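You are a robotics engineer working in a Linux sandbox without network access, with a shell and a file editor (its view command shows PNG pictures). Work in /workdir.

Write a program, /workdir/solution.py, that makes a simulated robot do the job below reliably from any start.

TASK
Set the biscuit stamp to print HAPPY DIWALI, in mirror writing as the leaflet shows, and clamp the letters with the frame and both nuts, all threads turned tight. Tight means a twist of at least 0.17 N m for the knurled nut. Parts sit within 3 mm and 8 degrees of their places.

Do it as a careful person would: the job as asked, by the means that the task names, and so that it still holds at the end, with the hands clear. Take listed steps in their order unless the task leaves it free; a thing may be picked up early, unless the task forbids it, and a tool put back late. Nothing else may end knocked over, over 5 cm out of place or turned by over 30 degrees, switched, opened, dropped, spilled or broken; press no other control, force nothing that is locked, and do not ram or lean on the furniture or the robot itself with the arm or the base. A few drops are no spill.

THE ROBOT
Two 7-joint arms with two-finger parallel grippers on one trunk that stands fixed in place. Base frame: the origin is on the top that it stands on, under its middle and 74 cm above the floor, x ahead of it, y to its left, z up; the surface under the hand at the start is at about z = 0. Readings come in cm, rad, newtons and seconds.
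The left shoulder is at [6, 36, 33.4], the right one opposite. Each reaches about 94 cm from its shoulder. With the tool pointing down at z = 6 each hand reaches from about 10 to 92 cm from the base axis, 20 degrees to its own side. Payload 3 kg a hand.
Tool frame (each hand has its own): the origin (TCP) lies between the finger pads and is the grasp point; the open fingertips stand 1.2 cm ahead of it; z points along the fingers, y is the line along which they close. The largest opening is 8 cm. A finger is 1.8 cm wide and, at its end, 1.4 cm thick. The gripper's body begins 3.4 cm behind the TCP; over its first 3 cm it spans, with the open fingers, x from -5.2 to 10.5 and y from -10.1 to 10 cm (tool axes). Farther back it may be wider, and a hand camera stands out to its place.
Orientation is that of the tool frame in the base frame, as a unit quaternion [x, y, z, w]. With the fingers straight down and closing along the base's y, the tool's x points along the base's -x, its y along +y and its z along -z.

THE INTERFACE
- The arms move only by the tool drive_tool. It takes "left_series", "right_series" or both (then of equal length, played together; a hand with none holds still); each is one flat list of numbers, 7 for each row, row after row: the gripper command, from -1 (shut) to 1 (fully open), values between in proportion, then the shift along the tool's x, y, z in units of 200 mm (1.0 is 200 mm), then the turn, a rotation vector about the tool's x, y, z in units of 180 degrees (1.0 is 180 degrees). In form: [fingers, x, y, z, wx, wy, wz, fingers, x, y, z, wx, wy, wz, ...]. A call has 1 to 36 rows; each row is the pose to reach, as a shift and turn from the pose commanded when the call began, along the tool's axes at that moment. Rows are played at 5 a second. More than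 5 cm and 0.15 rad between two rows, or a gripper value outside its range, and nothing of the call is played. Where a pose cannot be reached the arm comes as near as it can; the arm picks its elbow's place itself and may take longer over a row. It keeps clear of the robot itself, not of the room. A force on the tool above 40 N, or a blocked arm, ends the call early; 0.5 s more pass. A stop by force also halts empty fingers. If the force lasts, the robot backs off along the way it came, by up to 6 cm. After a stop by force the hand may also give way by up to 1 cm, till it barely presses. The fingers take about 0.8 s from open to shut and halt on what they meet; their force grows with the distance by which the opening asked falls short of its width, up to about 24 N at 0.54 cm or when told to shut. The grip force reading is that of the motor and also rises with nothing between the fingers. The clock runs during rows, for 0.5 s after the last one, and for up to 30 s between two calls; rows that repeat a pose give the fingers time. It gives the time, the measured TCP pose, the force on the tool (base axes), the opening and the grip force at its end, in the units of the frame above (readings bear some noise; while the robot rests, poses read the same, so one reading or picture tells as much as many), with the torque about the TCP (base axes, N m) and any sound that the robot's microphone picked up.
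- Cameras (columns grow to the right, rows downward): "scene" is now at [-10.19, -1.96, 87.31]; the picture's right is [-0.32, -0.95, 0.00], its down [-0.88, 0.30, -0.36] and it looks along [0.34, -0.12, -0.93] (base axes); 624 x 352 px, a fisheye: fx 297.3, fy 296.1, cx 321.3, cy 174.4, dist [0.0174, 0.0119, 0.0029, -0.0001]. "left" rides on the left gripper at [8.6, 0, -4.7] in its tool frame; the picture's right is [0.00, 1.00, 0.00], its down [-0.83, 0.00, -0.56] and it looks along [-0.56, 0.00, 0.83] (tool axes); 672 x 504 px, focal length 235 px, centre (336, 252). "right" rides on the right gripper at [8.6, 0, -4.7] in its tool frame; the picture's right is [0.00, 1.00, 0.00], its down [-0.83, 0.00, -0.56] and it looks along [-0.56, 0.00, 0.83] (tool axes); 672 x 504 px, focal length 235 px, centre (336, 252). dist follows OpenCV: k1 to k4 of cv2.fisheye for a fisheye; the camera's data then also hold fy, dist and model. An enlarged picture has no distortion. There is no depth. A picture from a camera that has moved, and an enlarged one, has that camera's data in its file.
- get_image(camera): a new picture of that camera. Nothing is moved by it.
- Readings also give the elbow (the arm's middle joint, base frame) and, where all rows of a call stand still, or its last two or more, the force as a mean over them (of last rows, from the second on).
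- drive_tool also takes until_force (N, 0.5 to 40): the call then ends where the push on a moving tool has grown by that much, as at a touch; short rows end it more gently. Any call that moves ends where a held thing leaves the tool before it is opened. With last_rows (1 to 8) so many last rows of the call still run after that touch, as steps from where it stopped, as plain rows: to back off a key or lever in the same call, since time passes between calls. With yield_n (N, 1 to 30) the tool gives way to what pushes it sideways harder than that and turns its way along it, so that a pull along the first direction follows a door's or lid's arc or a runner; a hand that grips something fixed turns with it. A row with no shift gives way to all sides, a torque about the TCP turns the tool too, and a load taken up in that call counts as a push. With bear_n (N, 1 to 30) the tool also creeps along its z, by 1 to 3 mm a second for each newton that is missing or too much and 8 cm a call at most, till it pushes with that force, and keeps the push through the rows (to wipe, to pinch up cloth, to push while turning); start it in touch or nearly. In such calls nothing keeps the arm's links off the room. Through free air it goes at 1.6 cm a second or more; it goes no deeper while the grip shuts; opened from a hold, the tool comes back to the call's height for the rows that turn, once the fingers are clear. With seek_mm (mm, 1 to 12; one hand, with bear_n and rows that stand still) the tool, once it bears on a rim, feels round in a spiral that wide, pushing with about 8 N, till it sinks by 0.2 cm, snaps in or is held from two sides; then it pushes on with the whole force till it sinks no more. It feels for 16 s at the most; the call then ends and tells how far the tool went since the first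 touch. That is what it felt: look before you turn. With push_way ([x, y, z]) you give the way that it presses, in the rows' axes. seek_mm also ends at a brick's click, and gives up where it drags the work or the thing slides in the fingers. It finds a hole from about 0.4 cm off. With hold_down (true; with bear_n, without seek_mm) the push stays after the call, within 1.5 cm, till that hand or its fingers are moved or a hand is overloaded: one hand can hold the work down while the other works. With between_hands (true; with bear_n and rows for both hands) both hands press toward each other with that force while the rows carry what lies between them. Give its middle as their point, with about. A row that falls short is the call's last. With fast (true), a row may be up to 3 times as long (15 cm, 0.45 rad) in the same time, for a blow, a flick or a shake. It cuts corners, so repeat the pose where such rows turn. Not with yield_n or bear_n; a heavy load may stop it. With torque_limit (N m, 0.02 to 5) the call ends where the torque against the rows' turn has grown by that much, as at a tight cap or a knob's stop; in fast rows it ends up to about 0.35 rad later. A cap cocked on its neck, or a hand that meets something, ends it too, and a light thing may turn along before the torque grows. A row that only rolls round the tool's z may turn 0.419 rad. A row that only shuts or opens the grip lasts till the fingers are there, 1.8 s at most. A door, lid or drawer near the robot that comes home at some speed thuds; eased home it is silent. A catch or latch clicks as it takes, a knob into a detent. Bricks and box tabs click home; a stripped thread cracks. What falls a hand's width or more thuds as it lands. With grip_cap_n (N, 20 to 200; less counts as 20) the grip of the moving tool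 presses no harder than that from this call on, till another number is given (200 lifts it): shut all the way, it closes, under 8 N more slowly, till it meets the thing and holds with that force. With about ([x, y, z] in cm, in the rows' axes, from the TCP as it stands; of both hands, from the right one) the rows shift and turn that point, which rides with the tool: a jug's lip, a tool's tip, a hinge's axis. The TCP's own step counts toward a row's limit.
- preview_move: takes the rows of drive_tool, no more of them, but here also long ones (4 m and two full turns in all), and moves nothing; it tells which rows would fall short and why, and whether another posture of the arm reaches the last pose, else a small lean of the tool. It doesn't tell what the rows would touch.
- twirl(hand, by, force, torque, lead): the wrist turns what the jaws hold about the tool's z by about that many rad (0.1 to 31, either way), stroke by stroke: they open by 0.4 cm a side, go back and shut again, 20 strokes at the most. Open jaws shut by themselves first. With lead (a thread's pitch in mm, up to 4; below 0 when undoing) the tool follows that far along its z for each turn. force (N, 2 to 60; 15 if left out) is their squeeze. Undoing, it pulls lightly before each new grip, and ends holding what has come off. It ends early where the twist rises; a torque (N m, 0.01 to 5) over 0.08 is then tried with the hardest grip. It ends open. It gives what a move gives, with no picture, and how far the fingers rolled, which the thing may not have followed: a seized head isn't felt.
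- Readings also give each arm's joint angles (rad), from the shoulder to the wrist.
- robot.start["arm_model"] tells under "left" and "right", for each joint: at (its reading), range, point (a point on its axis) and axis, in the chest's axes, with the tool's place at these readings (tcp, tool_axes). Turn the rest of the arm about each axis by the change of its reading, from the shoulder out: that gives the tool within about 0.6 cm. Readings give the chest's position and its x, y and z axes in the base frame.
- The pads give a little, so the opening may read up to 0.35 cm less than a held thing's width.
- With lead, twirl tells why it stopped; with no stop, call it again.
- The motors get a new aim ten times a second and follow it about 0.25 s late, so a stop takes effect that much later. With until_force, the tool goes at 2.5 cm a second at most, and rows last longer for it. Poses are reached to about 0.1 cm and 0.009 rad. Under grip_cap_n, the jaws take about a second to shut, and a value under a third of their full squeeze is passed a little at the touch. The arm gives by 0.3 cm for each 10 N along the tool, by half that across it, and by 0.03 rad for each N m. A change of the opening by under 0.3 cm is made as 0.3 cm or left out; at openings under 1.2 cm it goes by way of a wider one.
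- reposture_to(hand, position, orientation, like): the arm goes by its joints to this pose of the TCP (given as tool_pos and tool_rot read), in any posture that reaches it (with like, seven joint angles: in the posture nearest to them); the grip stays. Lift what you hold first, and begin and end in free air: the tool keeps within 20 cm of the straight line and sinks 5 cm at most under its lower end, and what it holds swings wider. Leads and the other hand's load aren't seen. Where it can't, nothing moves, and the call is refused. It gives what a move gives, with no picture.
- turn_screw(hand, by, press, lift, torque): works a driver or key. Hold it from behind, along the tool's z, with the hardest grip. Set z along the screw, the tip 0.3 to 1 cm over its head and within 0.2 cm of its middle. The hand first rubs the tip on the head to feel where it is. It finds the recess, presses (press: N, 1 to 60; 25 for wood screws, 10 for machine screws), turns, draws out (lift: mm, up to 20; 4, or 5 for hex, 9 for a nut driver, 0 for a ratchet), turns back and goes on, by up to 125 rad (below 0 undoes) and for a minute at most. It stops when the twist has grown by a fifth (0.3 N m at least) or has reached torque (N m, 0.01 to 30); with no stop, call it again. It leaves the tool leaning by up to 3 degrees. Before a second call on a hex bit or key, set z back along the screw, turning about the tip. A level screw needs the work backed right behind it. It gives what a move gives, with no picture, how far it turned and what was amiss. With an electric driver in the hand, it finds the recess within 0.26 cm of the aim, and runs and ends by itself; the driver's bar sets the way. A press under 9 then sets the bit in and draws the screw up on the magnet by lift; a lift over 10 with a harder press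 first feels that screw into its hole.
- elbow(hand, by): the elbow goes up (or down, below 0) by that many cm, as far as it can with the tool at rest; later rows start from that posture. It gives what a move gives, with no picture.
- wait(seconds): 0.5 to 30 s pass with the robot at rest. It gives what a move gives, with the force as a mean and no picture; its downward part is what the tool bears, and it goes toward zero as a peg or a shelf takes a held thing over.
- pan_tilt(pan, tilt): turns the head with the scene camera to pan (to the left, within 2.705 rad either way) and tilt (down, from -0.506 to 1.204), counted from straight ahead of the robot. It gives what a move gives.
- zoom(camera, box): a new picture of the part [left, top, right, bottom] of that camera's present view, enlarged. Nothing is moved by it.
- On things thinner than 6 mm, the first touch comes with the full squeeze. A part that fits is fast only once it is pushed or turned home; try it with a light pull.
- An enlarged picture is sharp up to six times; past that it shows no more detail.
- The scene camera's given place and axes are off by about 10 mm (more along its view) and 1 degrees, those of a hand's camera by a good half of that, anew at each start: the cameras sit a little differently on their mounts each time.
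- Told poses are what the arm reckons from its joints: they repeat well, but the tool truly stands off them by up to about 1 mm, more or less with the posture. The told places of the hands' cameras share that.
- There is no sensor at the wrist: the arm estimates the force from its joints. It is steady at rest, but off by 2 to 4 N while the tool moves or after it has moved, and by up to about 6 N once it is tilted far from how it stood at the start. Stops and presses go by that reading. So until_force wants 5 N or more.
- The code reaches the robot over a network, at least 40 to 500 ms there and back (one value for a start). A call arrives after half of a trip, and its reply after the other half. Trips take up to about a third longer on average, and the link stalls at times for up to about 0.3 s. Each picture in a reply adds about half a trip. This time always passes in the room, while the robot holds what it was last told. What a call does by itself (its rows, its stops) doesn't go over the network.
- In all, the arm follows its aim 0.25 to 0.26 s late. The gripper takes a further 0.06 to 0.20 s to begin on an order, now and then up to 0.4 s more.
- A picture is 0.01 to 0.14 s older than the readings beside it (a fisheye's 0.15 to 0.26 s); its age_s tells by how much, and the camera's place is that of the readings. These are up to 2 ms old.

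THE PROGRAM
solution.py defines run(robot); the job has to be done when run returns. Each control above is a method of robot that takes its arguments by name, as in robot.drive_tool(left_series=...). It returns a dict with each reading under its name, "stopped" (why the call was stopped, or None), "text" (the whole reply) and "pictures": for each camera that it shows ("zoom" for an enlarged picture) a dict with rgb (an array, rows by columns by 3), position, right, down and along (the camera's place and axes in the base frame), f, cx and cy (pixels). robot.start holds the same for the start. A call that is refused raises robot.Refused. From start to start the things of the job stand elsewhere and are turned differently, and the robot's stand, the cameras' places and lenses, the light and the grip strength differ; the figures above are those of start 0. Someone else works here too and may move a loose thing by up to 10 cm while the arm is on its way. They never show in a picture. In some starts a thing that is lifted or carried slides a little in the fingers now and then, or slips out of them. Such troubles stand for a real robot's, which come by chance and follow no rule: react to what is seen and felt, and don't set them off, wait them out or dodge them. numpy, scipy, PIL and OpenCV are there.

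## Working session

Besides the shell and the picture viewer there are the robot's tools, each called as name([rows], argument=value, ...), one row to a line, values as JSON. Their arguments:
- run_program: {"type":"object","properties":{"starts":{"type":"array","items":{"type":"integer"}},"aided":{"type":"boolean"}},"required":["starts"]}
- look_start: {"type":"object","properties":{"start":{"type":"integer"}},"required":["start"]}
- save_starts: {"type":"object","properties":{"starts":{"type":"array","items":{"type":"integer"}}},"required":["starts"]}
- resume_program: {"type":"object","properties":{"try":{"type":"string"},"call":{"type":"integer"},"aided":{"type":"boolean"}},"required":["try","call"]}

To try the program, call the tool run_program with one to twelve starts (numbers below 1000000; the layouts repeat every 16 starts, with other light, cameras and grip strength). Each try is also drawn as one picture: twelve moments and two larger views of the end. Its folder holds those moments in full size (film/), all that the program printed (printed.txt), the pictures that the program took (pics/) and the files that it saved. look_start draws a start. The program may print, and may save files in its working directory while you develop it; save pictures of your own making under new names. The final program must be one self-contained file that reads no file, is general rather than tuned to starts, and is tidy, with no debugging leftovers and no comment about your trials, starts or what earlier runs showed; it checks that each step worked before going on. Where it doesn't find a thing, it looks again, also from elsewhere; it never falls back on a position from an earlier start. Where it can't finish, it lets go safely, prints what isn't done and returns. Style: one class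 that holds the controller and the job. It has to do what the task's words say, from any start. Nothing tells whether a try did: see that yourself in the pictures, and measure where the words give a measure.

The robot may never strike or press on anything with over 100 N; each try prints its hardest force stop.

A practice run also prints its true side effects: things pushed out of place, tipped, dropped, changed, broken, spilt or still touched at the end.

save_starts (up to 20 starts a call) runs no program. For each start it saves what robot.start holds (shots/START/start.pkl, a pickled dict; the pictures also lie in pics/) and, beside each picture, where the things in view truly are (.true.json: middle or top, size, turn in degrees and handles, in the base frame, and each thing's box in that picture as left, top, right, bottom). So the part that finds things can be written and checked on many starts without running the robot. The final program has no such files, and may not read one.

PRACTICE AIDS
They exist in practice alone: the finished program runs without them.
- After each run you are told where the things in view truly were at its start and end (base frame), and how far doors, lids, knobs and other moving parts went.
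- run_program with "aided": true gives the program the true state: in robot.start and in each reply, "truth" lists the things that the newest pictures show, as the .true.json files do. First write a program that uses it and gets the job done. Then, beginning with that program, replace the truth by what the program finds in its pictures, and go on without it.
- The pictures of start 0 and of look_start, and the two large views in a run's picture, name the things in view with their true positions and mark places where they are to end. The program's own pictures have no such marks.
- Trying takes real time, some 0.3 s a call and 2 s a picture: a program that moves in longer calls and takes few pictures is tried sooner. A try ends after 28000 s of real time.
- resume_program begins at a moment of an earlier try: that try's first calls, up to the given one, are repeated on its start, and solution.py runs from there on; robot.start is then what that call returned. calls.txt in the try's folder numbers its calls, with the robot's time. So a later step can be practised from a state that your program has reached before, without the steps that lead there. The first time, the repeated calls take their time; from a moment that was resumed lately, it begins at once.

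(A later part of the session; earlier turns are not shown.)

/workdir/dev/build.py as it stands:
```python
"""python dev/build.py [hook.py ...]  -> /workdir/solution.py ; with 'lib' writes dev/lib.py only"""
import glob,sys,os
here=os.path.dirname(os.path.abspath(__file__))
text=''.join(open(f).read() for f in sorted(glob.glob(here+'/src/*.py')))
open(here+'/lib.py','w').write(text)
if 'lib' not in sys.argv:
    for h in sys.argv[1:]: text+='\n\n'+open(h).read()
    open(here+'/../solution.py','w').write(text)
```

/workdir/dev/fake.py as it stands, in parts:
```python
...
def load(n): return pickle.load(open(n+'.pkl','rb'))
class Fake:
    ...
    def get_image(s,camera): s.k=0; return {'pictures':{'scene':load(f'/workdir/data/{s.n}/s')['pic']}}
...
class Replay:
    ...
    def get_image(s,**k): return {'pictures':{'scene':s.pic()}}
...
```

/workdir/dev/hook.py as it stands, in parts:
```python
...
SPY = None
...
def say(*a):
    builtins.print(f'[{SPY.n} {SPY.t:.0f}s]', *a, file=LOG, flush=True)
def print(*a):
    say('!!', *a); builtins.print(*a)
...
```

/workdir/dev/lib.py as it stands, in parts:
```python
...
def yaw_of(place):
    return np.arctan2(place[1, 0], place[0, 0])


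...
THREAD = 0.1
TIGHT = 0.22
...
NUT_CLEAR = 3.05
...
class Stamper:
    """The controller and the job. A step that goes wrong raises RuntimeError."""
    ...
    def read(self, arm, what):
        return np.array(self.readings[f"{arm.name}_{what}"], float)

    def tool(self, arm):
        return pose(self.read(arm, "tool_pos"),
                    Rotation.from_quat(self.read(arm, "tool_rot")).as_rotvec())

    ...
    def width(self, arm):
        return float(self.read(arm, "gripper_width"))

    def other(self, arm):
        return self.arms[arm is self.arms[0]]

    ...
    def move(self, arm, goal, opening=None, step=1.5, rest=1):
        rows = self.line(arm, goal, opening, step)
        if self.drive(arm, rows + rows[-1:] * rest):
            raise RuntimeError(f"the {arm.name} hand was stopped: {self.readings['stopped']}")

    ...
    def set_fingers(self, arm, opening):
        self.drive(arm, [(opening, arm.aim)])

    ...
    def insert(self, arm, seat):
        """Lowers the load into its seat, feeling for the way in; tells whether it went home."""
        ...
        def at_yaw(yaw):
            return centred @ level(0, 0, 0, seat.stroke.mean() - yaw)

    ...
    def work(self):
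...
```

```bash
cd /workdir; cat dev/src/d_vision.py; awk '/^\[(39[0-9]|4[0-9][0-9]|5[0-9][0-9]) /' runs/030_start14/log.txt | cut -c1-190 | head -90
```

```text
# ---------------------------------------------------------------- seeing

# How far the pose of a thing that lies flat may be off its guess: shifts, then turns.
LYING = (0.4, 0.4, 0.02, 0.002, 0.002, 0.08)
SEARCH_SPOTS = list(product((15, 36, 57), (-42, 42, 0, -21, 21), (0,)))


def camera_of(picture):
    axes = Rotation.from_matrix(np.c_[picture["right"], picture["down"], picture["along"]])
    return Record(place=pose(picture["position"], axes.as_rotvec()), f=picture["f"],
                  centre=np.array([picture["cx"], picture["cy"]]) - 0.5,
                  size=picture["rgb"].shape[:2])


def camera_above(camera, middle, half, scale):
    """A camera at the same spot that looks straight down, with scale pixels to the cm."""
    place = pose(camera.place[:3, 3])
    place[:3, :3] = (0, -1, 0), (-1, 0, 0), (0, 0, -1)
    size = (2 * np.broadcast_to(half, 2) * scale).astype(int)
    seen = carry(inverse(place), middle)
    return Record(place=place, f=scale * seen[2], centre=size[::-1] / 2 - scale * seen[:2],
                  size=tuple(size))


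def lens_of(camera):
    return np.array([(camera.f, 0, camera.centre[0]), (0, camera.f, camera.centre[1]), (0, 0, 1)])


def warp(image, camera, onto):
    mapping = lens_of(camera) @ (inverse(camera.place) @ onto.place)[:3, :3]
    return cv2.warpPerspective(image, mapping @ np.linalg.inv(lens_of(onto)), onto.size[::-1],
                               flags=cv2.INTER_LINEAR | cv2.WARP_INVERSE_MAP,
                               borderMode=cv2.BORDER_REPLICATE)


def margins(size):
    """Each pixel's distance from the picture's border."""
    rows, columns = (np.minimum(np.arange(n), np.arange(n)[::-1]) for n in size)
    return np.minimum.outer(rows, columns).astype(np.float32)


def log_colours(rgb):
    return np.log(cv2.GaussianBlur(rgb.astype(np.float32), (0, 0), 0.8) + 6)


def tint_of(logs):
    """The tint of the green table top among these pixels, as red and blue over green."""
    tints = (logs[..., ::2] - logs[..., 1:2]).reshape(-1, 2)
    return np.median(tints[tints.sum(1) < np.percentile(tints.sum(1), 60)], 0)


def view_of(camera, logs, table_tint):
    """A picture as channels that tell the materials from the table, whatever the light."""
    a, b = (logs[..., k] - logs[..., 1] - np.float32(tint) for k, tint in zip((0, 2), table_tint))
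    return Record(**vars(camera), any=logs, red=a + b, teal=-a, yellow=-b, brass=-b - abs(a),
                  wood=np.minimum(a - b, 0.35), dark=-logs[..., 1], hidden=np.zeros(camera.size, np.uint8))


def pixels(camera, seen):
    """Where points given in the camera's own frame appear."""
    return seen[..., :2] / np.maximum(seen[..., 2:], 0.3) * camera.f + camera.centre


def project(camera, points):
    return pixels(camera, carry(inverse(camera.place), points))


def at_height(camera, pixel, z):
    ray = camera.place[:3, :3] @ np.r_[(pixel - camera.centre) / camera.f, 1]
    return camera.place[:3, 3] + ray * (z - camera.place[2, 3]) / min(ray[2], -1e-3)


def sample(image, spots, mode=cv2.INTER_LINEAR):
    return cv2.remap(image, spots.astype(np.float32), None, mode, borderMode=cv2.BORDER_REPLICATE)


def paint(camera, parts, seen):
    """The silhouette of parts whose pose in the camera's frame is seen."""
    mask = np.zeros(camera.size, np.uint8)
    for part in parts:
        corners = carry(seen, part.reshape(-1, 3))
        if corners[:, 2].max() > 0.5:
            hull = cv2.convexHull(np.round(pixels(camera, corners) * 16).astype(np.int32))
            cv2.fillConvexPoly(mask, hull, 1, shift=4)
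    return mask


def hide(view, parts, place, margin):
    mask = paint(view, parts, inverse(view.place) @ place)
    view.hidden |= cv2.dilate(mask, np.ones((2 * margin + 1,) * 2, np.uint8))


def shows(view, point):
    column, row = project(view, point).astype(int)
    return 0 <= row < view.size[0] and 0 <= column < view.size[1] and not view.hidden[row, column]


def edge_field(image):
    """Edges as vectors of the doubled angle, so that dark on light and light on dark agree."""
    image = cv2.GaussianBlur(image.astype(np.float32), (0, 0), 1.0)
    slope = (cv2.Sobel(image, cv2.CV_32F, 1, 0) + 1j * cv2.Sobel(image, cv2.CV_32F, 0, 1)) / 8
    square = np.atleast_3d(slope ** 2).mean(2)
    return np.dstack([square.real, square.imag]).astype(np.float32), abs(square)[..., None]


def match(view, image, parts, places, reach, scale, faint=0.02):
    """Slides each pose up to reach cm and ranks them by how much of the outline is seen."""
    corners = np.vstack([carry(place, np.vstack(parts).reshape(-1, 3)) for place in places])
    z = np.median(corners[:, 2])
    spots = corners + (corners - view.place[:3, 3]) * (corners[:, 2:] - z) / (
        view.place[2, 3] - corners[:, 2:])
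    middle, half = (spots.min(0) + spots.max(0)) / 2, np.ptp(spots, axis=0)[:2] / 2 + 4 / scale
    small, large = (camera_above(view, middle, half + extra, scale) for extra in (0, reach))
    shrink = view.f / np.linalg.norm(middle - view.place[:3, 3]) / scale
    field, strength = edge_field(
        warp(cv2.GaussianBlur(image.astype(np.float32), (0, 0), 0.4 * shrink), view, large))
    clear = warp(margins(view.size) * (view.hidden == 0), view, large)[..., None] > 2
    field = (field * clear / (strength + faint ** 2)).astype(np.float32)
    ranked = []
    for place in places:
        template, strength = edge_field(paint(small, parts, inverse(small.place) @ place))
        _, score, _, spot = cv2.minMaxLoc(cv2.matchTemplate(field, template, cv2.TM_CCORR))
        shift = (small.centre + spot - large.centre)[::-1] / -scale
        ranked.append((score / strength.sum(), level(*shift) @ place))
    return sorted(ranked, key=lambda entry: -entry[0])


def find_edges(view, outline, seen, reach):
    """For the model's points on its silhouette: the normal, the edge found along it, a weight."""
    points = carry(seen, outline.points)
    spots = pixels(view, points)
    along = pixels(view, points + 0.01 * outline.along @ seen[:3, :3].T) - spots
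    along /= np.maximum(np.linalg.norm(along, axis=1, keepdims=True), 1e-9)
    normals = along[:, ::-1] * (1, -1)
    sides = sample(paint(view, outline.parts, seen),
                   spots[:, None] + normals[:, None] * [[-1.8], [1.8]], cv2.INTER_NEAREST)
    normals *= np.where(sides[:, :1] > sides[:, 1:], 1, -1)
    keep = ((sides[:, 0] != sides[:, 1]) & (points[:, 2] > 1)
            & ((spots > 3) & (spots < np.array(view.size[::-1]) - 4)).all(1)
            & (sample(view.hidden, spots[None], cv2.INTER_NEAREST)[0] == 0))
    if outline.facing:
        toward = inverse(seen)[:3, 3] - outline.points
        keep &= (np.cross(outline.along, (0, 0, 1)) * toward).sum(1) > 0.3
    spots, along, normals = spots[keep], along[keep], normals[keep]
    if not keep.any():
        return outline.points[keep], normals, np.zeros(0), np.zeros(0)
    steps = np.arange(-reach - 1, reach + 2.0)
    profile = np.mean([sample(getattr(view, outline.colour),
                              (spots + k * along)[:, None] + normals[:, None] * steps[:, None])
                       for k in (-1.5, 0, 1.5)], 0)
    slope = (profile[:, :-2] - profile[:, 2:]) / 2
    slope = np.sqrt((slope ** 2).mean(2)) if slope.ndim == 3 else np.maximum(slope, 0)
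    best = np.clip((slope * np.exp(-0.5 * (steps[1:-1] / reach) ** 2)).argmax(1), 1, 2 * reach - 1)
    before, peak, after = (slope[np.arange(len(best)), best + k] for k in (-1, 0, 1))
    fine = np.clip(0.5 * (before - after) / np.minimum(before - 2 * peak + after, -1e-6), -1, 1)
    return (outline.points[keep], normals, (spots * normals).sum(1) + steps[best + 1] + fine,
            np.clip((peak - 0.008) / 0.025, 0, 1))


def fit(views, outlines, seen, spread, reaches, start=None):
    """Finds the unknowns of seen(unknowns, view), each zero give or take its spread, that lay
    the outlines on the pictures' edges. Also gives the share of the outlines that then fits."""
    spread = np.asarray(spread, float)
    unknowns = np.zeros(len(spread)) if start is None else start
    for reach in reaches:
        found = [(view, find_edges(view, outline, seen(unknowns, view), reach))
                 for view in views for outline in outlines]
        weights = np.concatenate([edges[3] for _, edges in found])
        if len(weights) < 8:
            return unknowns, 0.0

        def misses(values):
            return np.concatenate([(pixels(view, carry(seen(values, view), points)) * normals).sum(1)
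                                   - edges for view, (points, normals, edges, _) in found])

        miss = misses(unknowns)
        slopes = np.stack([misses(unknowns + nudge) - miss
                           for nudge in np.diag(spread / 100)], 1) * 100
        step, noise = np.zeros(len(spread)), max(0.5, reach / 6)
        for slack in (3, 2, 1, 1, 1):
            trust = weights / (1 + ((miss + slopes @ step) / (slack * noise)) ** 2) / (2 * noise) ** 2
            step = np.linalg.solve(slopes.T @ (slopes * trust[:, None]) + np.eye(len(spread)),
                                   -slopes.T @ (trust * miss) - unknowns / spread)
        unknowns, miss = unknowns + step * spread, miss + slopes @ step
    return unknowns, float(np.mean(weights * (abs(miss) < 1.5)))


def refine(view, outlines, place, spread, reach, pivot=None):
    """Fits one pose, by shifts and turns about the pivot, to edges up to reach cm away."""
    pivot = pose(place[:3, 3]) if pivot is None else pivot

    def moved(values):
        return pivot @ pose(values[:3], values[3:]) @ inverse(pivot) @ place

    widest = reach * view.f / np.linalg.norm(place[:3, 3] - view.place[:3, 3])
    reaches = np.geomspace(max(widest, 4), 3, 5).round().astype(int)
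    values, quality = fit([view], outlines, lambda values, _: inverse(view.place) @ moved(values),
                          spread, reaches)
    return moved(values), quality


def facing(view, outline, place):
    """The pose or its half turn, whichever the outline fits better."""
    return max((place, place @ level(0, 0, 0, np.pi)),
               key=lambda turn: refine(view, [outline], turn, LYING, 0.2)[1])


def blobs(mask, joining):
    """Pixels (column, row) of each patch of the mask, bridging gaps of that many pixels."""
    joined = cv2.dilate(mask.astype(np.uint8), np.ones((joining, joining), np.uint8))
    count, labels = cv2.connectedComponents(joined)
    return [np.c_[columns, rows][labels[rows, columns] == k] for k in range(1, count)]


def letter_templates():
    camera = Record(f=64e3, centre=np.array([79.5, 79.5]), size=(160, 160))
    names = list(product(LETTERS, np.arange(0, 360, 5) * DEG))
    return names, np.array([cv2.resize(
        paint(camera, LETTERS[letter].parts, level(0, 0, 1e3, yaw)).astype(np.float32), (40, 40),
        interpolation=cv2.INTER_AREA) for letter, yaw in names])


TEMPLATE_NAMES, TEMPLATES = letter_templates()
TEMPLATE_PIXEL = 1 / 16


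def read_letter(view, top):
    """The likeliest letters of an upright tile with its top near that point, each with its pose."""
    ticks = np.arange(-24.5, 25) * TEMPLATE_PIXEL
    grid = top + np.stack(np.meshgrid(ticks, ticks, [0]), -1)[:, :, 0]
    patch = np.clip(sample(view.red, project(view, grid)) * 2.5 - 1.1, 0, 1)
    sight = top - view.place[:3, 3]
    flank = 0.26 * sight[:2] / sight[2] / TEMPLATE_PIXEL
    templates = np.max([np.roll(TEMPLATES, np.round(flank * share).astype(int), (2, 1))
                        for share in (0, 0.5, 1)], 0).reshape(-1, 1600)
    windows = np.lib.stride_tricks.sliding_window_view(patch, (40, 40)).reshape(-1, 1600)
    shared = templates @ windows.T
    likeness = shared / ((templates ** 2).sum(1)[:, None] + (windows ** 2).sum(1) - shared)
    readings = {}
    for best in np.argsort(-likeness.max(1)):
        if likeness[best].max() > max(0.55, likeness.max() - 0.1):
            letter, yaw = TEMPLATE_NAMES[best]
            shift = (np.array(divmod(likeness[best].argmax(), 11))[::-1] - 5) * TEMPLATE_PIXEL
            readings.setdefault(letter, (level(*top[:2] + shift, top[2] - TILE_TOP, yaw),
                                         likeness[best].max() - likeness.max()))
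    return readings


def resting_poses(view, kind, pixel, floor):
    """The ways in which a part can lie on that floor with its coloured portion at the pixel."""
    anchor = (0, 0, 2.25 if kind == "tile" else 0.5)
    places = []
    for turn, yaws in RESTS[kind]:
        rest = raised(pose(turn=turn), floor - lowest(kind, pose(turn=turn)))
        for yaw in range(0, yaws, 10):
            place = level(0, 0, 0, yaw * DEG) @ rest
            point = carry(place, anchor)
            places.append(pose(at_height(view, pixel, point[2]) - point) @ place)
    return places


def settle(view, kind, letter, places, reach):
    """The thing that fits best from these guesses. From close by, it may also be found leaning."""
    thing = Record(kind=kind, letter=letter, quality=-1,
                   close=np.linalg.norm(places[0][:3, 3] - view.place[:3, 3]) < 20)
    for place in places:
        place, quality = refine(view, outlines_of(thing), place, LYING, reach)
        quality -= 0.1 * (tilt_of(place) > 1)
        if quality > thing.quality:
            thing.place, thing.quality = place, quality
    if kind == "frame" or thing.close and thing.quality < 0.62:
        spread = (0.4, 0.4, 0.4 if thing.close else 0.02, 0.15, 0.15, 0.1)
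        place, quality = refine(view, outlines_of(thing), thing.place, spread, 2 * reach)
        sunk = lowest(kind, place) < min(lowest(kind, thing.place), POCKET_FLOOR) - 0.2
        if quality > thing.quality + 0.15 and not sunk or kind == "frame":
            thing.place, thing.quality = place, quality
    return thing
[390 578s] stop 0.41 [-0.4  0.4  1.2] stopped in row 8 (left hand): the force on the tool changed 
[390 578s] insert (0, 0) h0.09 [-0.04  0.07  0.09] [-0.4  0.4  1.2] True
[395 583s] block [ 0.02  0.03 -0.01] -0.20 q1.00 err[ 0.   -0.08]-0.4
[395 583s] seen nut [-0.03  0.01  0.05] 0.81
[395 583s] ===== tightening a nut cpu28 pics96
[399 592s] block [-0.05  0.2  -0.02] 0.23 q0.94 err[-0.05  0.12]-0.2
[399 592s] seen nut [-0.   -0.03  0.03] 0.71
[405 602s] block [ 0.06 -0.2   0.01] -0.19 q0.96 err[ 0.01 -0.09]-0.4
[405 602s] seen nut [-0.02  0.01  0.02] 0.77
[410 608s] block [ 0.1  -0.06  0.03] -0.40 q0.97 err[ 0.01 -0.14]0.2
[410 608s] seen nut [-0.  0. -0.] 0.75
[426 720s] block [-0.18 -0.17 -0.02] -0.62 q0.99 err[ 0.02 -0.11]-0.4
[426 720s] seen nut [-0.01 -0.01 -0.58] 0.74
[428 728s] twirl 0 [ 0.7 -0.1  0.7] None
[430 744s] twirl 0 [ 0.1 -0.1  0.5] the twist at the wrist rose to the torque asked for
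[432 760s] twirl 1 [ 0.8 -1.3  0.6] None
[434 776s] twirl 1 [ 0.  -1.4  0.4] the twist at the wrist rose to the torque asked for
[439 781s] block [ 0.05 -0.02 -0.01] -0.35 q0.99 err[ 0.08 -0.14]0.2
[439 781s] seen nut [-0.01 -0.01 -0.59] 0.75
[443 788s] ===== tightening a nut cpu29 pics101
[449 798s] block [-0.02  0.   -0.01] -0.04 q0.99 err[ 0.05 -0.13]0.2
[449 798s] seen nut [-0.   -0.01 -0.59] 0.59
[455 807s] block [-0.05  0.19  0.03] 0.27 q0.89 err[-0.    0.05]0.5
[455 807s] seen nut [ 0.01 -0.01  0.01] 0.66
[460 814s] block [ 0.06  0.   -0.03] -0.22 q1.00 err[0.06 0.06]0.2
[460 814s] seen nut [-0.01 -0.    0.03] 0.84
[476 930s] block [0.1  0.09 0.01] -1.02 q1.00 err[0.06 0.04]0.2
[476 930s] seen nut [ 0.   -0.   -0.57] 0.68
[478 946s] twirl 0 [ 0.  -0.1  0.2] None
[480 956s] twirl 0 [ 0.2 -0.2  0.2] None
[482 965s] twirl 0 [ 0.5 -0.6  0.1] None
[484 982s] twirl 0 [ 0.2 -0.3  0.2] None
[486 991s] twirl 0 [ 0.9 -0.5  0.1] None
[488 1000s] twirl 0 [ 1.1 -0.4  0.2] None
[490 1009s] twirl 0 [ 1.1 -0.4  0.2] None
[492 1026s] twirl 0 [ 1.1 -0.4  0.1] None
[494 1044s] twirl 0 [ 0.1 -0.4  0.1] None
[496 1053s] twirl 0 [ 0.9 -0.3  0. ] None
[498 1062s] twirl 0 [ 0.9 -0.4  0.1] None
[500 1071s] twirl 0 [ 1.  -0.4  0. ] None
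[502 1088s] twirl 0 [ 0.3 -0.3  0.2] None
[504 1106s] twirl 0 [ 0.4 -0.5  0.2] None
[506 1124s] twirl 0 [ 0.5 -0.5  0.1] None
[508 1133s] twirl 0 [ 1.3 -0.1  0.1] None
[508 1133s] !! While tightening a nut: the nut doesn't come tight.
[508 1133s] ===== sorting things out cpu30 pics105
[524 1147s] survey [0.36 0.85 0.81 0.74] [31.93 -4.69] err[-0.07  0.01]0.3 E[40.3  22.94  1.62]-90 q0.89; T[ 30.88 -30.99   1.62]-92 q0.81
[527 1154s] block [ 0.01  0.01 -0.  ] 0.06 q1.00 err[-0.06  0.02]0.3
[527 1154s] seen H tile [ 0.04  0.01 -0.09] 0.98
[527 1154s] seen A tile [ 0.04  0.04 -0.15] 1.0
[527 1154s] seen P tile [ 0.02  0.03 -0.02] 0.99
[527 1154s] seen P tile [ 0.02  0.05 -0.01] 0.99
[527 1154s] seen Y tile [ 0.    0.02 -0.07] 0.99
[527 1154s] seen D tile [-0.02 -0.02 -0.07] 0.99
[527 1154s] seen I tile [ 0.02 -0.   -0.15] 1.0
[527 1154s] seen W tile [0.01 0.01 0.04] 0.96
[527 1154s] seen A tile [ 0.    0.02 -0.02] 0.96
[527 1154s] seen L tile [-0.    0.03  0.01] 0.99
[527 1154s] seen I tile [ 0.    0.03 -0.08] 0.95
[527 1154s] seen frame [-0.02 -0.04  0.  ] 0.72
[527 1154s] seen nut [-0.02 -0.02 -0.48] 0.66
[527 1154s] seen nut [-0.   -0.   -0.59] 0.68
[527 1154s] ===== tightening a nut cpu32 pics115
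[531 1162s] block [ 0.08 -0.11  0.02] 0.06 q1.00 err[ 0.02 -0.09]0.4
[531 1162s] seen nut [-0.   0.  -0.6] 0.62
[537 1172s] block [-0.09  0.16 -0.01] 0.11 q0.91 err[-0.07  0.06]0.5
[537 1172s] seen nut [-0.   -0.01 -0.6 ] 0.86
[542 1178s] block [ 0.04  0.03 -0.02] -0.03 q1.00 err[-0.04  0.09]-0.5
[542 1178s] seen nut [ 0.01 -0.   -0.56] 0.65
[544 1195s] twirl 0 [ 0.8 -1.2  0.6] None
[546 1203s] twirl 0 [-0.1 -1.3  0.8] None
[548 1212s] twirl 0 [ 0.  -1.3  0.8] None
[550 1230s] twirl 0 [-0.3 -1.4  0.7] None
[552 1247s] twirl 0 [-0.3 -1.3  0.8] None
[554 1256s] twirl 0 [ 0.7 -1.6  0.9] None
[556 1274s] twirl 0 [-0.1 -1.4  0.7] None
[558 1284s] twirl 0 [ 0.7 -1.3  0.6] None
[560 1301s] twirl 0 [ 0.2 -1.3  0.7] None
[562 1320s] twirl 0 [-0.1 -1.4  0.8] None
[564 1329s] twirl 0 [ 0.9 -1.3  0.8] None
[566 1338s] twirl 0 [ 0.7 -1.2  0.7] None
[568 1347s] twirl 0 [ 0.7 -1.2  0.8] None
[570 1355s] twirl 0 [ 0.6 -1.4  0.8] None
[572 1364s] twirl 0 [ 0.7 -1.3  0.8] None
[574 1381s] twirl 0 [-0.2 -1.4  0.8] None
[574 1381s] !! While tightening a nut: the nut doesn't come tight.
[574 1381s] ===== sorting things out cpu33 pics118
[589 1392s] survey [0.36 0.85 0.81 0.72] [31.89 -4.16] err[-0.01 -0.06]-0.6 E[40.29 22.94  1.62]-90 q0.90; T[ 30.88 -30.99   1.62]-93 q0.80
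[589 1392s] ===== tightening a nut cpu35 pics127
[592 1401s] block [ 0.09 -0.13  0.03] 0.15 q0.99 err[ 0.07 -0.19]-0.5
```

```bash
cd /workdir; ls runs/030_start14 | head; grep -n twirl runs/030_start14/calls.txt | head -8 | cut -c1-400; for r in runs/030_*; do echo $r $(grep -h "twirl" $r/log.txt | awk '{printf "%s%s ", $2, ($NF=="None"?"-":"*")}' | tr -d ']' | cut -c1-330); done
```

```text
calls.txt
dev.pkl
film
film.png
log.txt
pics
printed.txt
solution.py
428:428 728.4 s twirl
430:430 744.1 s twirl
432:432 760.0 s twirl
434:434 776.3 s twirl
478:478 946.1 s twirl
480:480 955.8 s twirl
482:482 964.9 s twirl
484:484 981.6 s twirl
runs/030_start0 827s* 840s* 1017s* 1030s*
runs/030_start10 742s* 755s* 933s* 949s- 958s- 976s- 991s*
runs/030_start11 753s* 769s* 951s- 971s* 1030s- 1047s- 1063s* 1080s- 1097s- 1114s- 1131s*
runs/030_start13 940s* 954s* 1127s* 1143s- 1157s*
runs/030_start14 728s- 744s* 760s- 776s* 946s- 956s- 965s- 982s- 991s- 1000s- 1009s- 1026s- 1044s- 1053s- 1062s- 1071s- 1088s- 1106s- 1124s- 1133s- 1195s- 1203s- 1212s- 1230s- 1247s- 1256s- 1274s- 1284s- 1301s- 1320s- 1329s- 1338s- 1347s- 1355s- 1364s- 1381s- 1433s* 1450s- 1459s- 1468s- 1484s- 1501s- 1510s- 1519s- 1534s*
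runs/030_start2 744s* 758s* 927s* 940s*
runs/030_start6 662s- 676s* 689s* 928s- 936s- 953s- 962s- 978s- 995s- 1004s- 1021s- 1030s- 1047s- 1064s- 1080s* 1088s- 1103s*
runs/030_start9 777s- 786s- 795s- 804s- 820s- 829s- 844s- 860s- 876s- 892s- 901s- 917s- 932s* 946s* 1130s* 1144s*
```

```bash
cd /workdir; cat dev/resume.py; python - <<'E'
import json,glob
f=sorted(glob.glob('shots/0/pics/*true.json'))
print(f)
d=json.load(open(f[0]))
d=d if isinstance(d,list) else d.get('things',d)
for t in d:
    if 'nut' in t['name'] or 'block' in t['name']: print(t)
E
```

```text
"""python dev/resume.py RUN CALL [hooks] : builds a solution that goes on from a saved state"""
import sys,os,base64,glob
run,call=sys.argv[1],int(sys.argv[2])
import pickle
f=glob.glob(f'/workdir/runs/{run}/dev.pkl')[0]
open('/tmp/res.py','w').write('RESUME=%r\n'%base64.b64encode(pickle.load(open(f,'rb'))[0][call]))
os.system('python /workdir/dev/build.py /workdir/dev/hook.py /tmp/res.py '+' '.join(sys.argv[3:])); print(f)
['shots/0/pics/000_left.true.json', 'shots/0/pics/000_right.true.json', 'shots/0/pics/000_scene.true.json']
{'name': 'stamp block', 'centre': [38.3, -1.8, 1.9], 'size': [17.6, 9.2, 3.7], 'yaw': -90.0, 'tilt': 0, 'foot_top_z': [0.0, 3.7]}
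{'name': 'knurled nut', 'centre': [44.1, -29.2, 0.9], 'size': [2.5, 2.5, 1.0], 'yaw': -140.0, 'tilt': 0, 'foot_top_z': [0.4, 1.5]}
```

```bash
cd /workdir; cat > /tmp/jobA.py <<'E'
def tr(c, arm):
    SPY.get_image(camera=arm.name)
    out = []
    for t in SPY.truth:
        if 'nut' in t['name'] or 'block' in t['name']: out.append(f"{t['name'][:5]}{t['centre']}y{t['yaw']}t{t['tilt']}")
    return ' '.join(out)
def rd(c, arm):
    h = c.other(arm)
    return f"w{c.width(arm):.2f} gf{c.readings[arm.name+'_gripper_force']} F{c.read(arm,'force')} M{c.read(arm,'torque')} hF{c.read(h,'force')} hM{c.read(h,'torque')} yaw{np.degrees(yaw_of(c.tool(arm))):.1f} p{c.tool(arm)[:3,3]}"
def twist_home(self, arm, seat, at_yaw):
    say('pre', rd(self, arm), tr(self, arm))
    for k in range(4):
        self.move(arm, at_yaw(seat.outward + 0.3), NUT_CLEAR)
        say('go', rd(self, arm))
        self.readings = self.robot.twirl(hand=arm.name, by=0.6, lead=THREAD * 10, torque=TIGHT)
        arm.aim, arm.opening = self.tool(arm), self.width(arm)
        say('TW', ' '.join(l for l in self.readings['text'].split('\n') if not l.startswith(('left_', 'right_', 'chest', 'head', 'time_s', 'truth')))[:600])
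        say('  ', rd(self, arm), tr(self, arm))
    for k in range(2):
        self.move(arm, at_yaw(seat.outward + 0.5), NUT_CLEAR)
        self.readings = self.robot.wait(seconds=1); say('open', rd(self, arm))
        self.set_fingers(arm, 0.0)
        self.readings = self.robot.wait(seconds=1); say('shut', rd(self, arm), tr(self, arm))
        for j in range(1, 9):
            self.move(arm, at_yaw(seat.outward + 0.5 - 0.1 * j), 0.0, rest=3)
            say('own', j, rd(self, arm), tr(self, arm))
        self.set_fingers(arm, NUT_CLEAR)
    raise SystemExit
Stamper.twist_home = twist_home
def job(c):
    try: c.work()
    except SystemExit: pass
E
python dev/resume.py 030_start14 443 /tmp/jobA.py; grep -c REFUSED runs/030_start14/log.txt; sed -n 440,445p runs/030_start14/calls.txt
```

```text
/workdir/runs/030_start14/dev.pkl
0
440 784.0 s reposture_to
441 785.0 s drive_tool
442 786.3 s drive_tool
443 787.8 s drive_tool
444 790.0 s reposture_to
445 792.5 s reposture_to
```

resume_program(try="030_start14", call=443, aided=true)

```text
start 14: the program ran to its end; ended at 1023 s after 91 calls; force stops 0; side effects: stamp nut is still touched; picture: runs/031_start14/film.png
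truly, at the start (base frame, cm): stamp block middle [31.8, -4.8, 1.9], turned -90.0 degrees; letter h tile middle [34.1, 23.0, 1.6], turned -90.0 degrees; letter a tile middle [27.0, 30.5, 1.2], turned -106.0 degrees; letter p tile middle [44.0, -2.0, 1.2], turned 141.0 degrees; letter p tile middle [21.6, -1.8, 1.2], turned 56.0 degrees; letter y tile middle [31.0, -26.6, 1.6], turned -90.0 degrees; letter d tile middle [14.9, 4.9, 1.2], turned 69.0 degrees; letter i tile middle [13.1, 8.7, 1.2], turned -100.0 degrees; letter w tile middle [15.0, -18.9, 1.2], turned -65.0 degrees; letter a tile middle [34.1, 17.8, 1.6], turned -90.0 degrees; letter l tile middle [25.0, -28.5, 1.6], turned 160.0 degrees; letter i tile middle [15.6, 29.4, 1.2], turned 172.0 degrees; teal frame middle [41.2, -40.1, 2.0], turned 178.0 degrees; knurled nut middle [38.7, -36.7, 0.9], turned -171.0 degrees; knurled nut middle [22.8, -13.3, 0.5], turned 110.0 degrees; stamp leaflet middle [57.2, -6.3, 13.3], turned -91.0 degrees
truly, at the end (base frame, cm): stamp block middle [32.0, -4.7, 1.9], turned -93.0 degrees; letter h tile middle [34.0, -8.3, 3.0], turned -93.0 degrees; letter a tile middle [29.8, -3.7, 3.0], turned -93.0 degrees; letter p tile middle [34.2, -3.1, 3.0], turned -93.0 degrees; letter p tile middle [34.1, -4.8, 3.0], turned -93.0 degrees; letter y tile middle [34.3, -1.3, 3.0], turned -93.0 degrees; letter d tile middle [29.5, -9.0, 3.0], turned -93.0 degrees; letter i tile middle [29.7, -7.3, 3.0], turned 87.0 degrees; letter w tile middle [29.7, -5.5, 3.0], turned -93.0 degrees; letter a tile middle [34.1, -6.6, 3.0], turned -93.0 degrees; letter l tile middle [29.9, -2.0, 3.0], turned -93.0 degrees; letter i tile middle [30.0, -0.2, 3.0], turned -93.0 degrees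; teal frame middle [31.9, -4.7, 3.1], turned -93.0 degrees; knurled nut middle [32.3, 2.5, 3.3], turned 151.0 degrees; knurled nut middle [31.6, -11.9, 3.3], turned 83.0 degrees; letter tray middle [34.1, 17.8, 0.7], turned -90.0 degrees
```

```bash
cd /workdir; cut -c1-420 runs/031_start14/log.txt | sed 's/stamp//g; s/knurl//g; s/  */ /g' | tail -42
```

```text
[450 799s] block [-0.03 0.02 -0.02] -0.02 q0.99 err[ 0.04 -0.12]0.2
[450 799s] seen nut [ 0. -0. -0.6] 0.6
[456 808s] block [-0.05 0.16 0.04] 0.20 q0.90 err[-0. 0.04]0.4
[456 808s] seen nut [ 0.01 -0. 0. ] 0.7
[461 816s] block [-0.01 0.01 -0.02] -0.44 q1.00 err[-0.01 0.05]-0.0
[461 816s] seen nut [-0. -0.02 0.04] 0.85
[477 932s] block [ 0.16 0.05 -0.01] -1.00 q1.00 err[-0.05 0. ]-0.0
[477 932s] seen nut [ 0. 0. -0.57] 0.68
[478 932s] pre w3.04 gf0.1 F[ 1.4 -0.9 1.1] M[0.01 0.22 0.15] hF[-0.2 -0.4 0.3] hM[-0.01 0.02 -0.01] yaw-79.5 p[ 31.62 -12.07 4.22] [32.0, -4.8, 1.9]y-93.0t0 [32.3, 2.3, 3.3]y151.0t0 [31.6, -12.0, 3.3]y97.0t0
[479 934s] go w3.04 gf0.0 F[ 0. -0.2 0.4] M[ 0.09 -0.01 0.12] hF[-0.3 -0.5 0.4] hM[ 0.01 0.01 -0.01] yaw-74.3 p[ 31.61 -12.07 4.21]
[480 940s] TW fingers rolled: 0.593 strokes: 1
[481 940s] w3.84 gf0.1 F[ 0.6 -0.6 -0.6] M[ 0.04 0.04 -0.03] hF[-0.5 -0.2 0.7] hM[-0.04 0.04 0.02] yaw-108.4 p[ 31.57 -12.04 4.22] [31.9, -4.9, 1.9]y-93.0t0 [32.3, 2.3, 3.3]y150.0t0 [31.5, -12.1, 3.3]y96.0t0
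[482 942s] go w3.04 gf0.1 F[ 0.5 0.1 -0.9] M[-0.11 0. 0.04] hF[-0.5 -0.3 0.8] hM[-0.03 0.05 0. ] yaw-74.5 p[ 31.61 -12.08 4.28]
[483 949s] TW fingers rolled: 0.593 strokes: 1
[484 949s] w3.84 gf0.0 F[ 1.9 -0.9 0.2] M[0.07 0.15 0.11] hF[-0.7 -0.3 0.6] hM[-0.06 0.02 0. ] yaw-108.8 p[ 31.6 -12.09 4.27] [31.9, -4.9, 1.9]y-93.0t0 [32.3, 2.3, 3.3]y151.0t0 [31.6, -12.1, 3.3]y96.0t0
[485 951s] go w3.00 gf0.0 F[-0.3 -0.9 -0.4] M[ 0.01 -0.12 0.14] hF[-0.7 -0.2 0.6] hM[-0.08 0.03 0. ] yaw-74.5 p[ 31.61 -12.06 4.26]
[486 959s] TW fingers rolled: 0.593 strokes: 1
[487 959s] w3.80 gf0.1 F[-0.2 -0.3 0. ] M[0.23 0. 0.2 ] hF[-0.1 -0.2 0.3] hM[-0.08 0.03 -0.01] yaw-108.6 p[ 31.66 -12.01 4.27] [31.9, -4.9, 1.9]y-93.0t0 [32.3, 2.3, 3.3]y150.0t0 [31.5, -12.1, 3.3]y96.0t0
[488 961s] go w3.00 gf0.1 F[ 0.7 -0.8 -1.1] M[0.14 0.17 0.07] hF[-0.4 -0.2 0.7] hM[-0.06 0.03 0. ] yaw-74.3 p[ 31.59 -12.08 4.26]
[489 976s] TW fingers rolled: 0.593 strokes: 2
[490 976s] w3.72 gf0.0 F[ 1.1 -0.7 1.1] M[0.09 0.28 0. ] hF[-0.3 -0.1 0.5] hM[-0.07 0.03 0. ] yaw-116.7 p[ 31.49 -12.05 4.24] [31.9, -4.9, 1.9]y-94.0t0 [32.3, 2.3, 3.3]y150.0t0 [31.4, -12.1, 3.3]y95.0t0
[492 981s] open w3.04 gf0.0 F[ 0. -0.7 1. ] M[0.09 0.05 0.1 ] hF[-0.5 -0.1 0.6] hM[-0.06 0.02 -0.01] yaw-63.1 p[ 31.57 -12.02 4.25]
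[495 984s] shut w2.36 gf43.1 F[-0.1 -1.7 1. ] M[0.14 0.04 0.11] hF[-0.4 -0.1 0.6] hM[-0.07 0.02 -0.01] yaw-63.1 p[ 31.57 -12.02 4.24] [31.9, -4.8, 1.9]y-93.0t0 [32.3, 2.4, 3.3]y151.0t0 [31.6, -12.0, 3.3]y96.0t0
[497 986s] own 1 w2.36 gf43.1 F[-1.9 -1. 0.6] M[ 0.22 -0.02 0.32] hF[0.5 0.3 0.4] hM[-0.06 0.02 0. ] yaw-68.4 p[ 31.54 -12.03 4.26] [31.9, -4.8, 1.9]y-93.0t0 [32.4, 2.4, 3.3]y150.0t0 [31.5, -11.9, 3.3]y95.0t0
[499 987s] own 2 w2.36 gf43.5 F[-2.7 -0.8 0.7] M[-0.06 -0.05 0.33] hF[1.7 0.4 0.5] hM[-0.05 0.01 0.01] yaw-73.9 p[ 31.55 -12.05 4.24] [32.0, -4.7, 1.9]y-93.0t0 [32.4, 2.5, 3.3]y150.0t0 [31.5, -11.9, 3.3]y92.0t0
[501 990s] own 3 w2.36 gf43.5 F[-2.4 -1.5 2.2] M[0. 0.12 0.3 ] hF[1.8 0.6 0.9] hM[-0.04 0. 0.01] yaw-79.4 p[ 31.56 -12.06 4.24] [31.9, -4.7, 1.9]y-93.0t0 [32.4, 2.5, 3.3]y150.0t0 [31.5, -11.9, 3.3]y88.0t0
[503 991s] own 4 w2.36 gf43.1 F[-3.2 -1.8 0. ] M[0.05 0.13 0.68] hF[2.5 0.4 0.4] hM[-0.03 0.02 -0.03] yaw-85.1 p[ 31.52 -12.05 4.25] [32.0, -4.7, 1.9]y-94.0t0 [32.4, 2.5, 3.3]y150.0t0 [31.5, -11.9, 3.3]y84.0t0
[505 993s] own 5 w2.39 gf42.7 F[-1.1 -1.2 0.5] M[-0.01 0.12 0.45] hF[2.6 0.4 0.5] hM[-0.02 0.01 -0.03] yaw-90.8 p[ 31.54 -12.06 4.24] [32.0, -4.7, 1.9]y-94.0t0 [32.4, 2.5, 3.3]y150.0t0 [31.5, -11.9, 3.3]y84.0t0
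[507 995s] own 6 w2.39 gf43.0 F[-1.5 -0.7 2.9] M[-0.11 0.14 0.38] hF[2.5 0.3 0.4] hM[-0.02 0.01 -0.03] yaw-96.8 p[ 31.55 -12.06 4.23] [32.0, -4.7, 1.9]y-93.0t0 [32.4, 2.5, 3.3]y150.0t0 [31.6, -11.9, 3.3]y83.0t0
[509 997s] own 7 w2.39 gf43.1 F[-0.8 -2. -0.9] M[ 0.2 -0.14 0.13] hF[0.7 0. 1. ] hM[-0.04 0.01 -0.04] yaw-102.9 p[ 31.62 -12.07 4.23] [32.0, -4.7, 1.9]y-93.0t0 [32.3, 2.4, 3.3]y151.0t0 [31.6, -11.9, 3.3]y84.0t0
[511 999s] own 8 w2.36 gf43.4 F[ 0.5 0.5 -0.3] M[-0.07 0.22 0.16] hF[ 0.4 -0.3 0.5] hM[-0.04 0.03 -0.04] yaw-108.7 p[ 31.61 -12.05 4.23] [32.0, -4.7, 1.9]y-93.0t0 [32.3, 2.5, 3.3]y151.0t0 [31.6, -11.9, 3.3]y84.0t0
[514 1004s] open w3.04 gf0.0 F[ 2.1 -1. -1.3] M[0.06 0.15 0. ] hF[ 0. -0.2 0.7] hM[-0.04 0.05 -0.04] yaw-62.9 p[ 31.63 -12.02 4.27]
[517 1007s] shut w2.39 gf43.3 F[ 0.9 -1.6 0.3] M[0.08 0.06 0.06] hF[-0.2 -0.3 0.6] hM[-0.02 0.04 -0.05] yaw-62.9 p[ 31.63 -12.02 4.27] [32.0, -4.8, 1.9]y-93.0t0 [32.3, 2.4, 3.3]y151.0t0 [31.6, -11.9, 3.3]y84.0t0
[519 1008s] own 1 w2.39 gf43.3 F[-0.4 -0.1 0.5] M[0.02 0.09 0.41] hF[1.2 0.3 0.7] hM[-0.03 0.03 -0.03] yaw-68.2 p[ 31.58 -12.04 4.27] [31.9, -4.7, 1.9]y-93.0t0 [32.4, 2.5, 3.3]y150.0t0 [31.5, -11.9, 3.3]y83.0t0
[521 1010s] own 2 w2.36 gf43.2 F[ 0.1 -1.8 1.1] M[0.07 0.03 0.31] hF[ 1. -0.1 0.1] hM[-0.03 0.05 -0.05] yaw-74.0 p[ 31.53 -12.04 4.27] [31.9, -4.7, 1.9]y-93.0t0 [32.3, 2.5, 3.3]y150.0t0 [31.5, -11.9, 3.3]y83.0t0
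[523 1012s] own 3 w2.36 gf43.2 F[ 0.1 -1.8 0.1] M[0.04 0.25 0.31] hF[0.6 0. 0.6] hM[-0.03 0.03 -0.05] yaw-79.8 p[ 31.56 -12.05 4.27] [31.9, -4.7, 1.9]y-93.0t0 [32.3, 2.5, 3.3]y150.0t0 [31.5, -11.9, 3.3]y83.0t0
[525 1014s] own 4 w2.36 gf43.2 F[-1.6 -0.9 0.9] M[0.07 0.23 0.4 ] hF[2.3 0.6 0.9] hM[-0.02 0.01 -0.03] yaw-85.1 p[ 31.49 -12.04 4.26] [31.9, -4.7, 1.9]y-94.0t0 [32.4, 2.5, 3.3]y150.0t0 [31.5, -11.9, 3.3]y83.0t0
[527 1016s] own 5 w2.39 gf43.1 F[-3. -0.5 0.5] M[-0.01 0.03 0.51] hF[2.8 0.3 0.5] hM[-0.01 0.02 -0.03] yaw-90.8 p[ 31.49 -12.04 4.26] [32.0, -4.7, 1.9]y-94.0t0 [32.4, 2.5, 3.3]y150.0t0 [31.5, -11.9, 3.3]y82.0t0
[529 1018s] own 6 w2.39 gf42.9 F[-2.1 -1.3 0.6] M[0.02 0.11 0.31] hF[2.8 0.5 0.6] hM[-0.01 0.03 -0.03] yaw-96.5 p[ 31.52 -12.05 4.26] [32.0, -4.7, 1.9]y-93.0t0 [32.4, 2.5, 3.3]y150.0t0 [31.5, -11.9, 3.3]y82.0t0
[531 1020s] own 7 w2.39 gf43.3 F[-0.5 -0.4 0.8] M[0.17 0.2 0.05] hF[1.9 0.1 0.8] hM[-0.03 0.03 -0.02] yaw-102.7 p[ 31.53 -12.04 4.26] [32.0, -4.7, 1.9]y-93.0t0 [32.4, 2.5, 3.3]y150.0t0 [31.6, -11.9, 3.3]y82.0t0
[533 1022s] own 8 w2.36 gf43.3 F[0.6 0.1 1. ] M[0.05 0.3 0.14] hF[ 1. -0.1 1.4] hM[-0.02 0.04 -0.03] yaw-108.7 p[ 31.58 -12.04 4.26] [32.0, -4.7, 1.9]y-93.0t0 [32.3, 2.5, 3.3]y151.0t0 [31.6, -11.9, 3.3]y83.0t0
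[534 1023s] END cpu2 pics27
```

```bash
cd /workdir; cat > /tmp/g1.py <<'E'
import pickle,glob,sys
sys.path.insert(0,'/workdir/dev')
for r in sorted(glob.glob('/workdir/runs/0[23][0-9]_start*/dev.pkl')):
    try:
        S,V=pickle.load(open(r,'rb'))
    except Exception as e: continue
    m={'left':0,'right':0}
    for k,v in V.items():
        d=pickle.loads(v)[1]['readings']
        for h in m: m[h]=max(m[h],d.get(h+'_gripper_force',0))
    print(r.split('/')[-2],m, end=' | ')
E
python /tmp/g1.py; echo; for s in 0 2 6 9 10 11 13; do echo $s $(grep -n "===== tight\|REFUSED" runs/030_start$s/log.txt | sed 's/.*\[\([0-9]*\) [0-9]*s\] \(.....\).*/\1\2/'); done
```

```text
020_start8 {'left': 0, 'right': 0} | 021_start8 {'left': 0.1, 'right': 0.3} | 022_start8 {'left': 0.1, 'right': 0.1} | 023_start8 {'left': 0.1, 'right': 0.1} | 024_start8 {'left': 0.8, 'right': 0.1} | 025_start0 {'left': 24.3, 'right': 25.0} | 025_start11 {'left': 44.6, 'right': 44.8} | 025_start12 {'left': 33.3, 'right': 33.3} | 025_start13 {'left': 22.2, 'right': 22.6} | 025_start14 {'left': 43.3, 'right': 44.2} | 025_start2 {'left': 0.2, 'right': 30.0} | 025_start6 {'left': 40.6, 'right': 40.3} | 025_start9 {'left': 32.4, 'right': 32.3} | 026_start13 {'left': 22.3, 'right': 21.5} | 027_start13 {'left': 0, 'right': 0} | 028_start13 {'left': 0, 'right': 0} | 029_start13 {'left': 0, 'right': 0} | 030_start0 {'left': 24.6, 'right': 24.7} | 030_start10 {'left': 24.1, 'right': 24.6} | 030_start11 {'left': 44.0, 'right': 44.3} | 030_start13 {'left': 22.3, 'right': 22.4} | 030_start14 {'left': 43.5, 'right': 43.3} | 030_start2 {'left': 30.5, 'right': 30.5} | 030_start6 {'left': 40.1, 'right': 40.3} | 030_start9 {'left': 32.3, 'right': 32.1} | 031_start14 {'left': 0.6, 'right': 0.1} | 
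0 309REFUS 494===== 537=====
2 424===== 468=====
6 362===== 408===== 437===== 459=====
9 403===== 472=====
10 394===== 438=====
11 429===== 472===== 525=====
13 258REFUS 260REFUS 262REFUS 264REFUS 266REFUS 470REFUS 472REFUS 474REFUS 476REFUS 477REFUS 479REFUS 481REFUS 482REFUS 484REFUS 485REFUS 486REFUS 488REFUS 540===== 584=====
```

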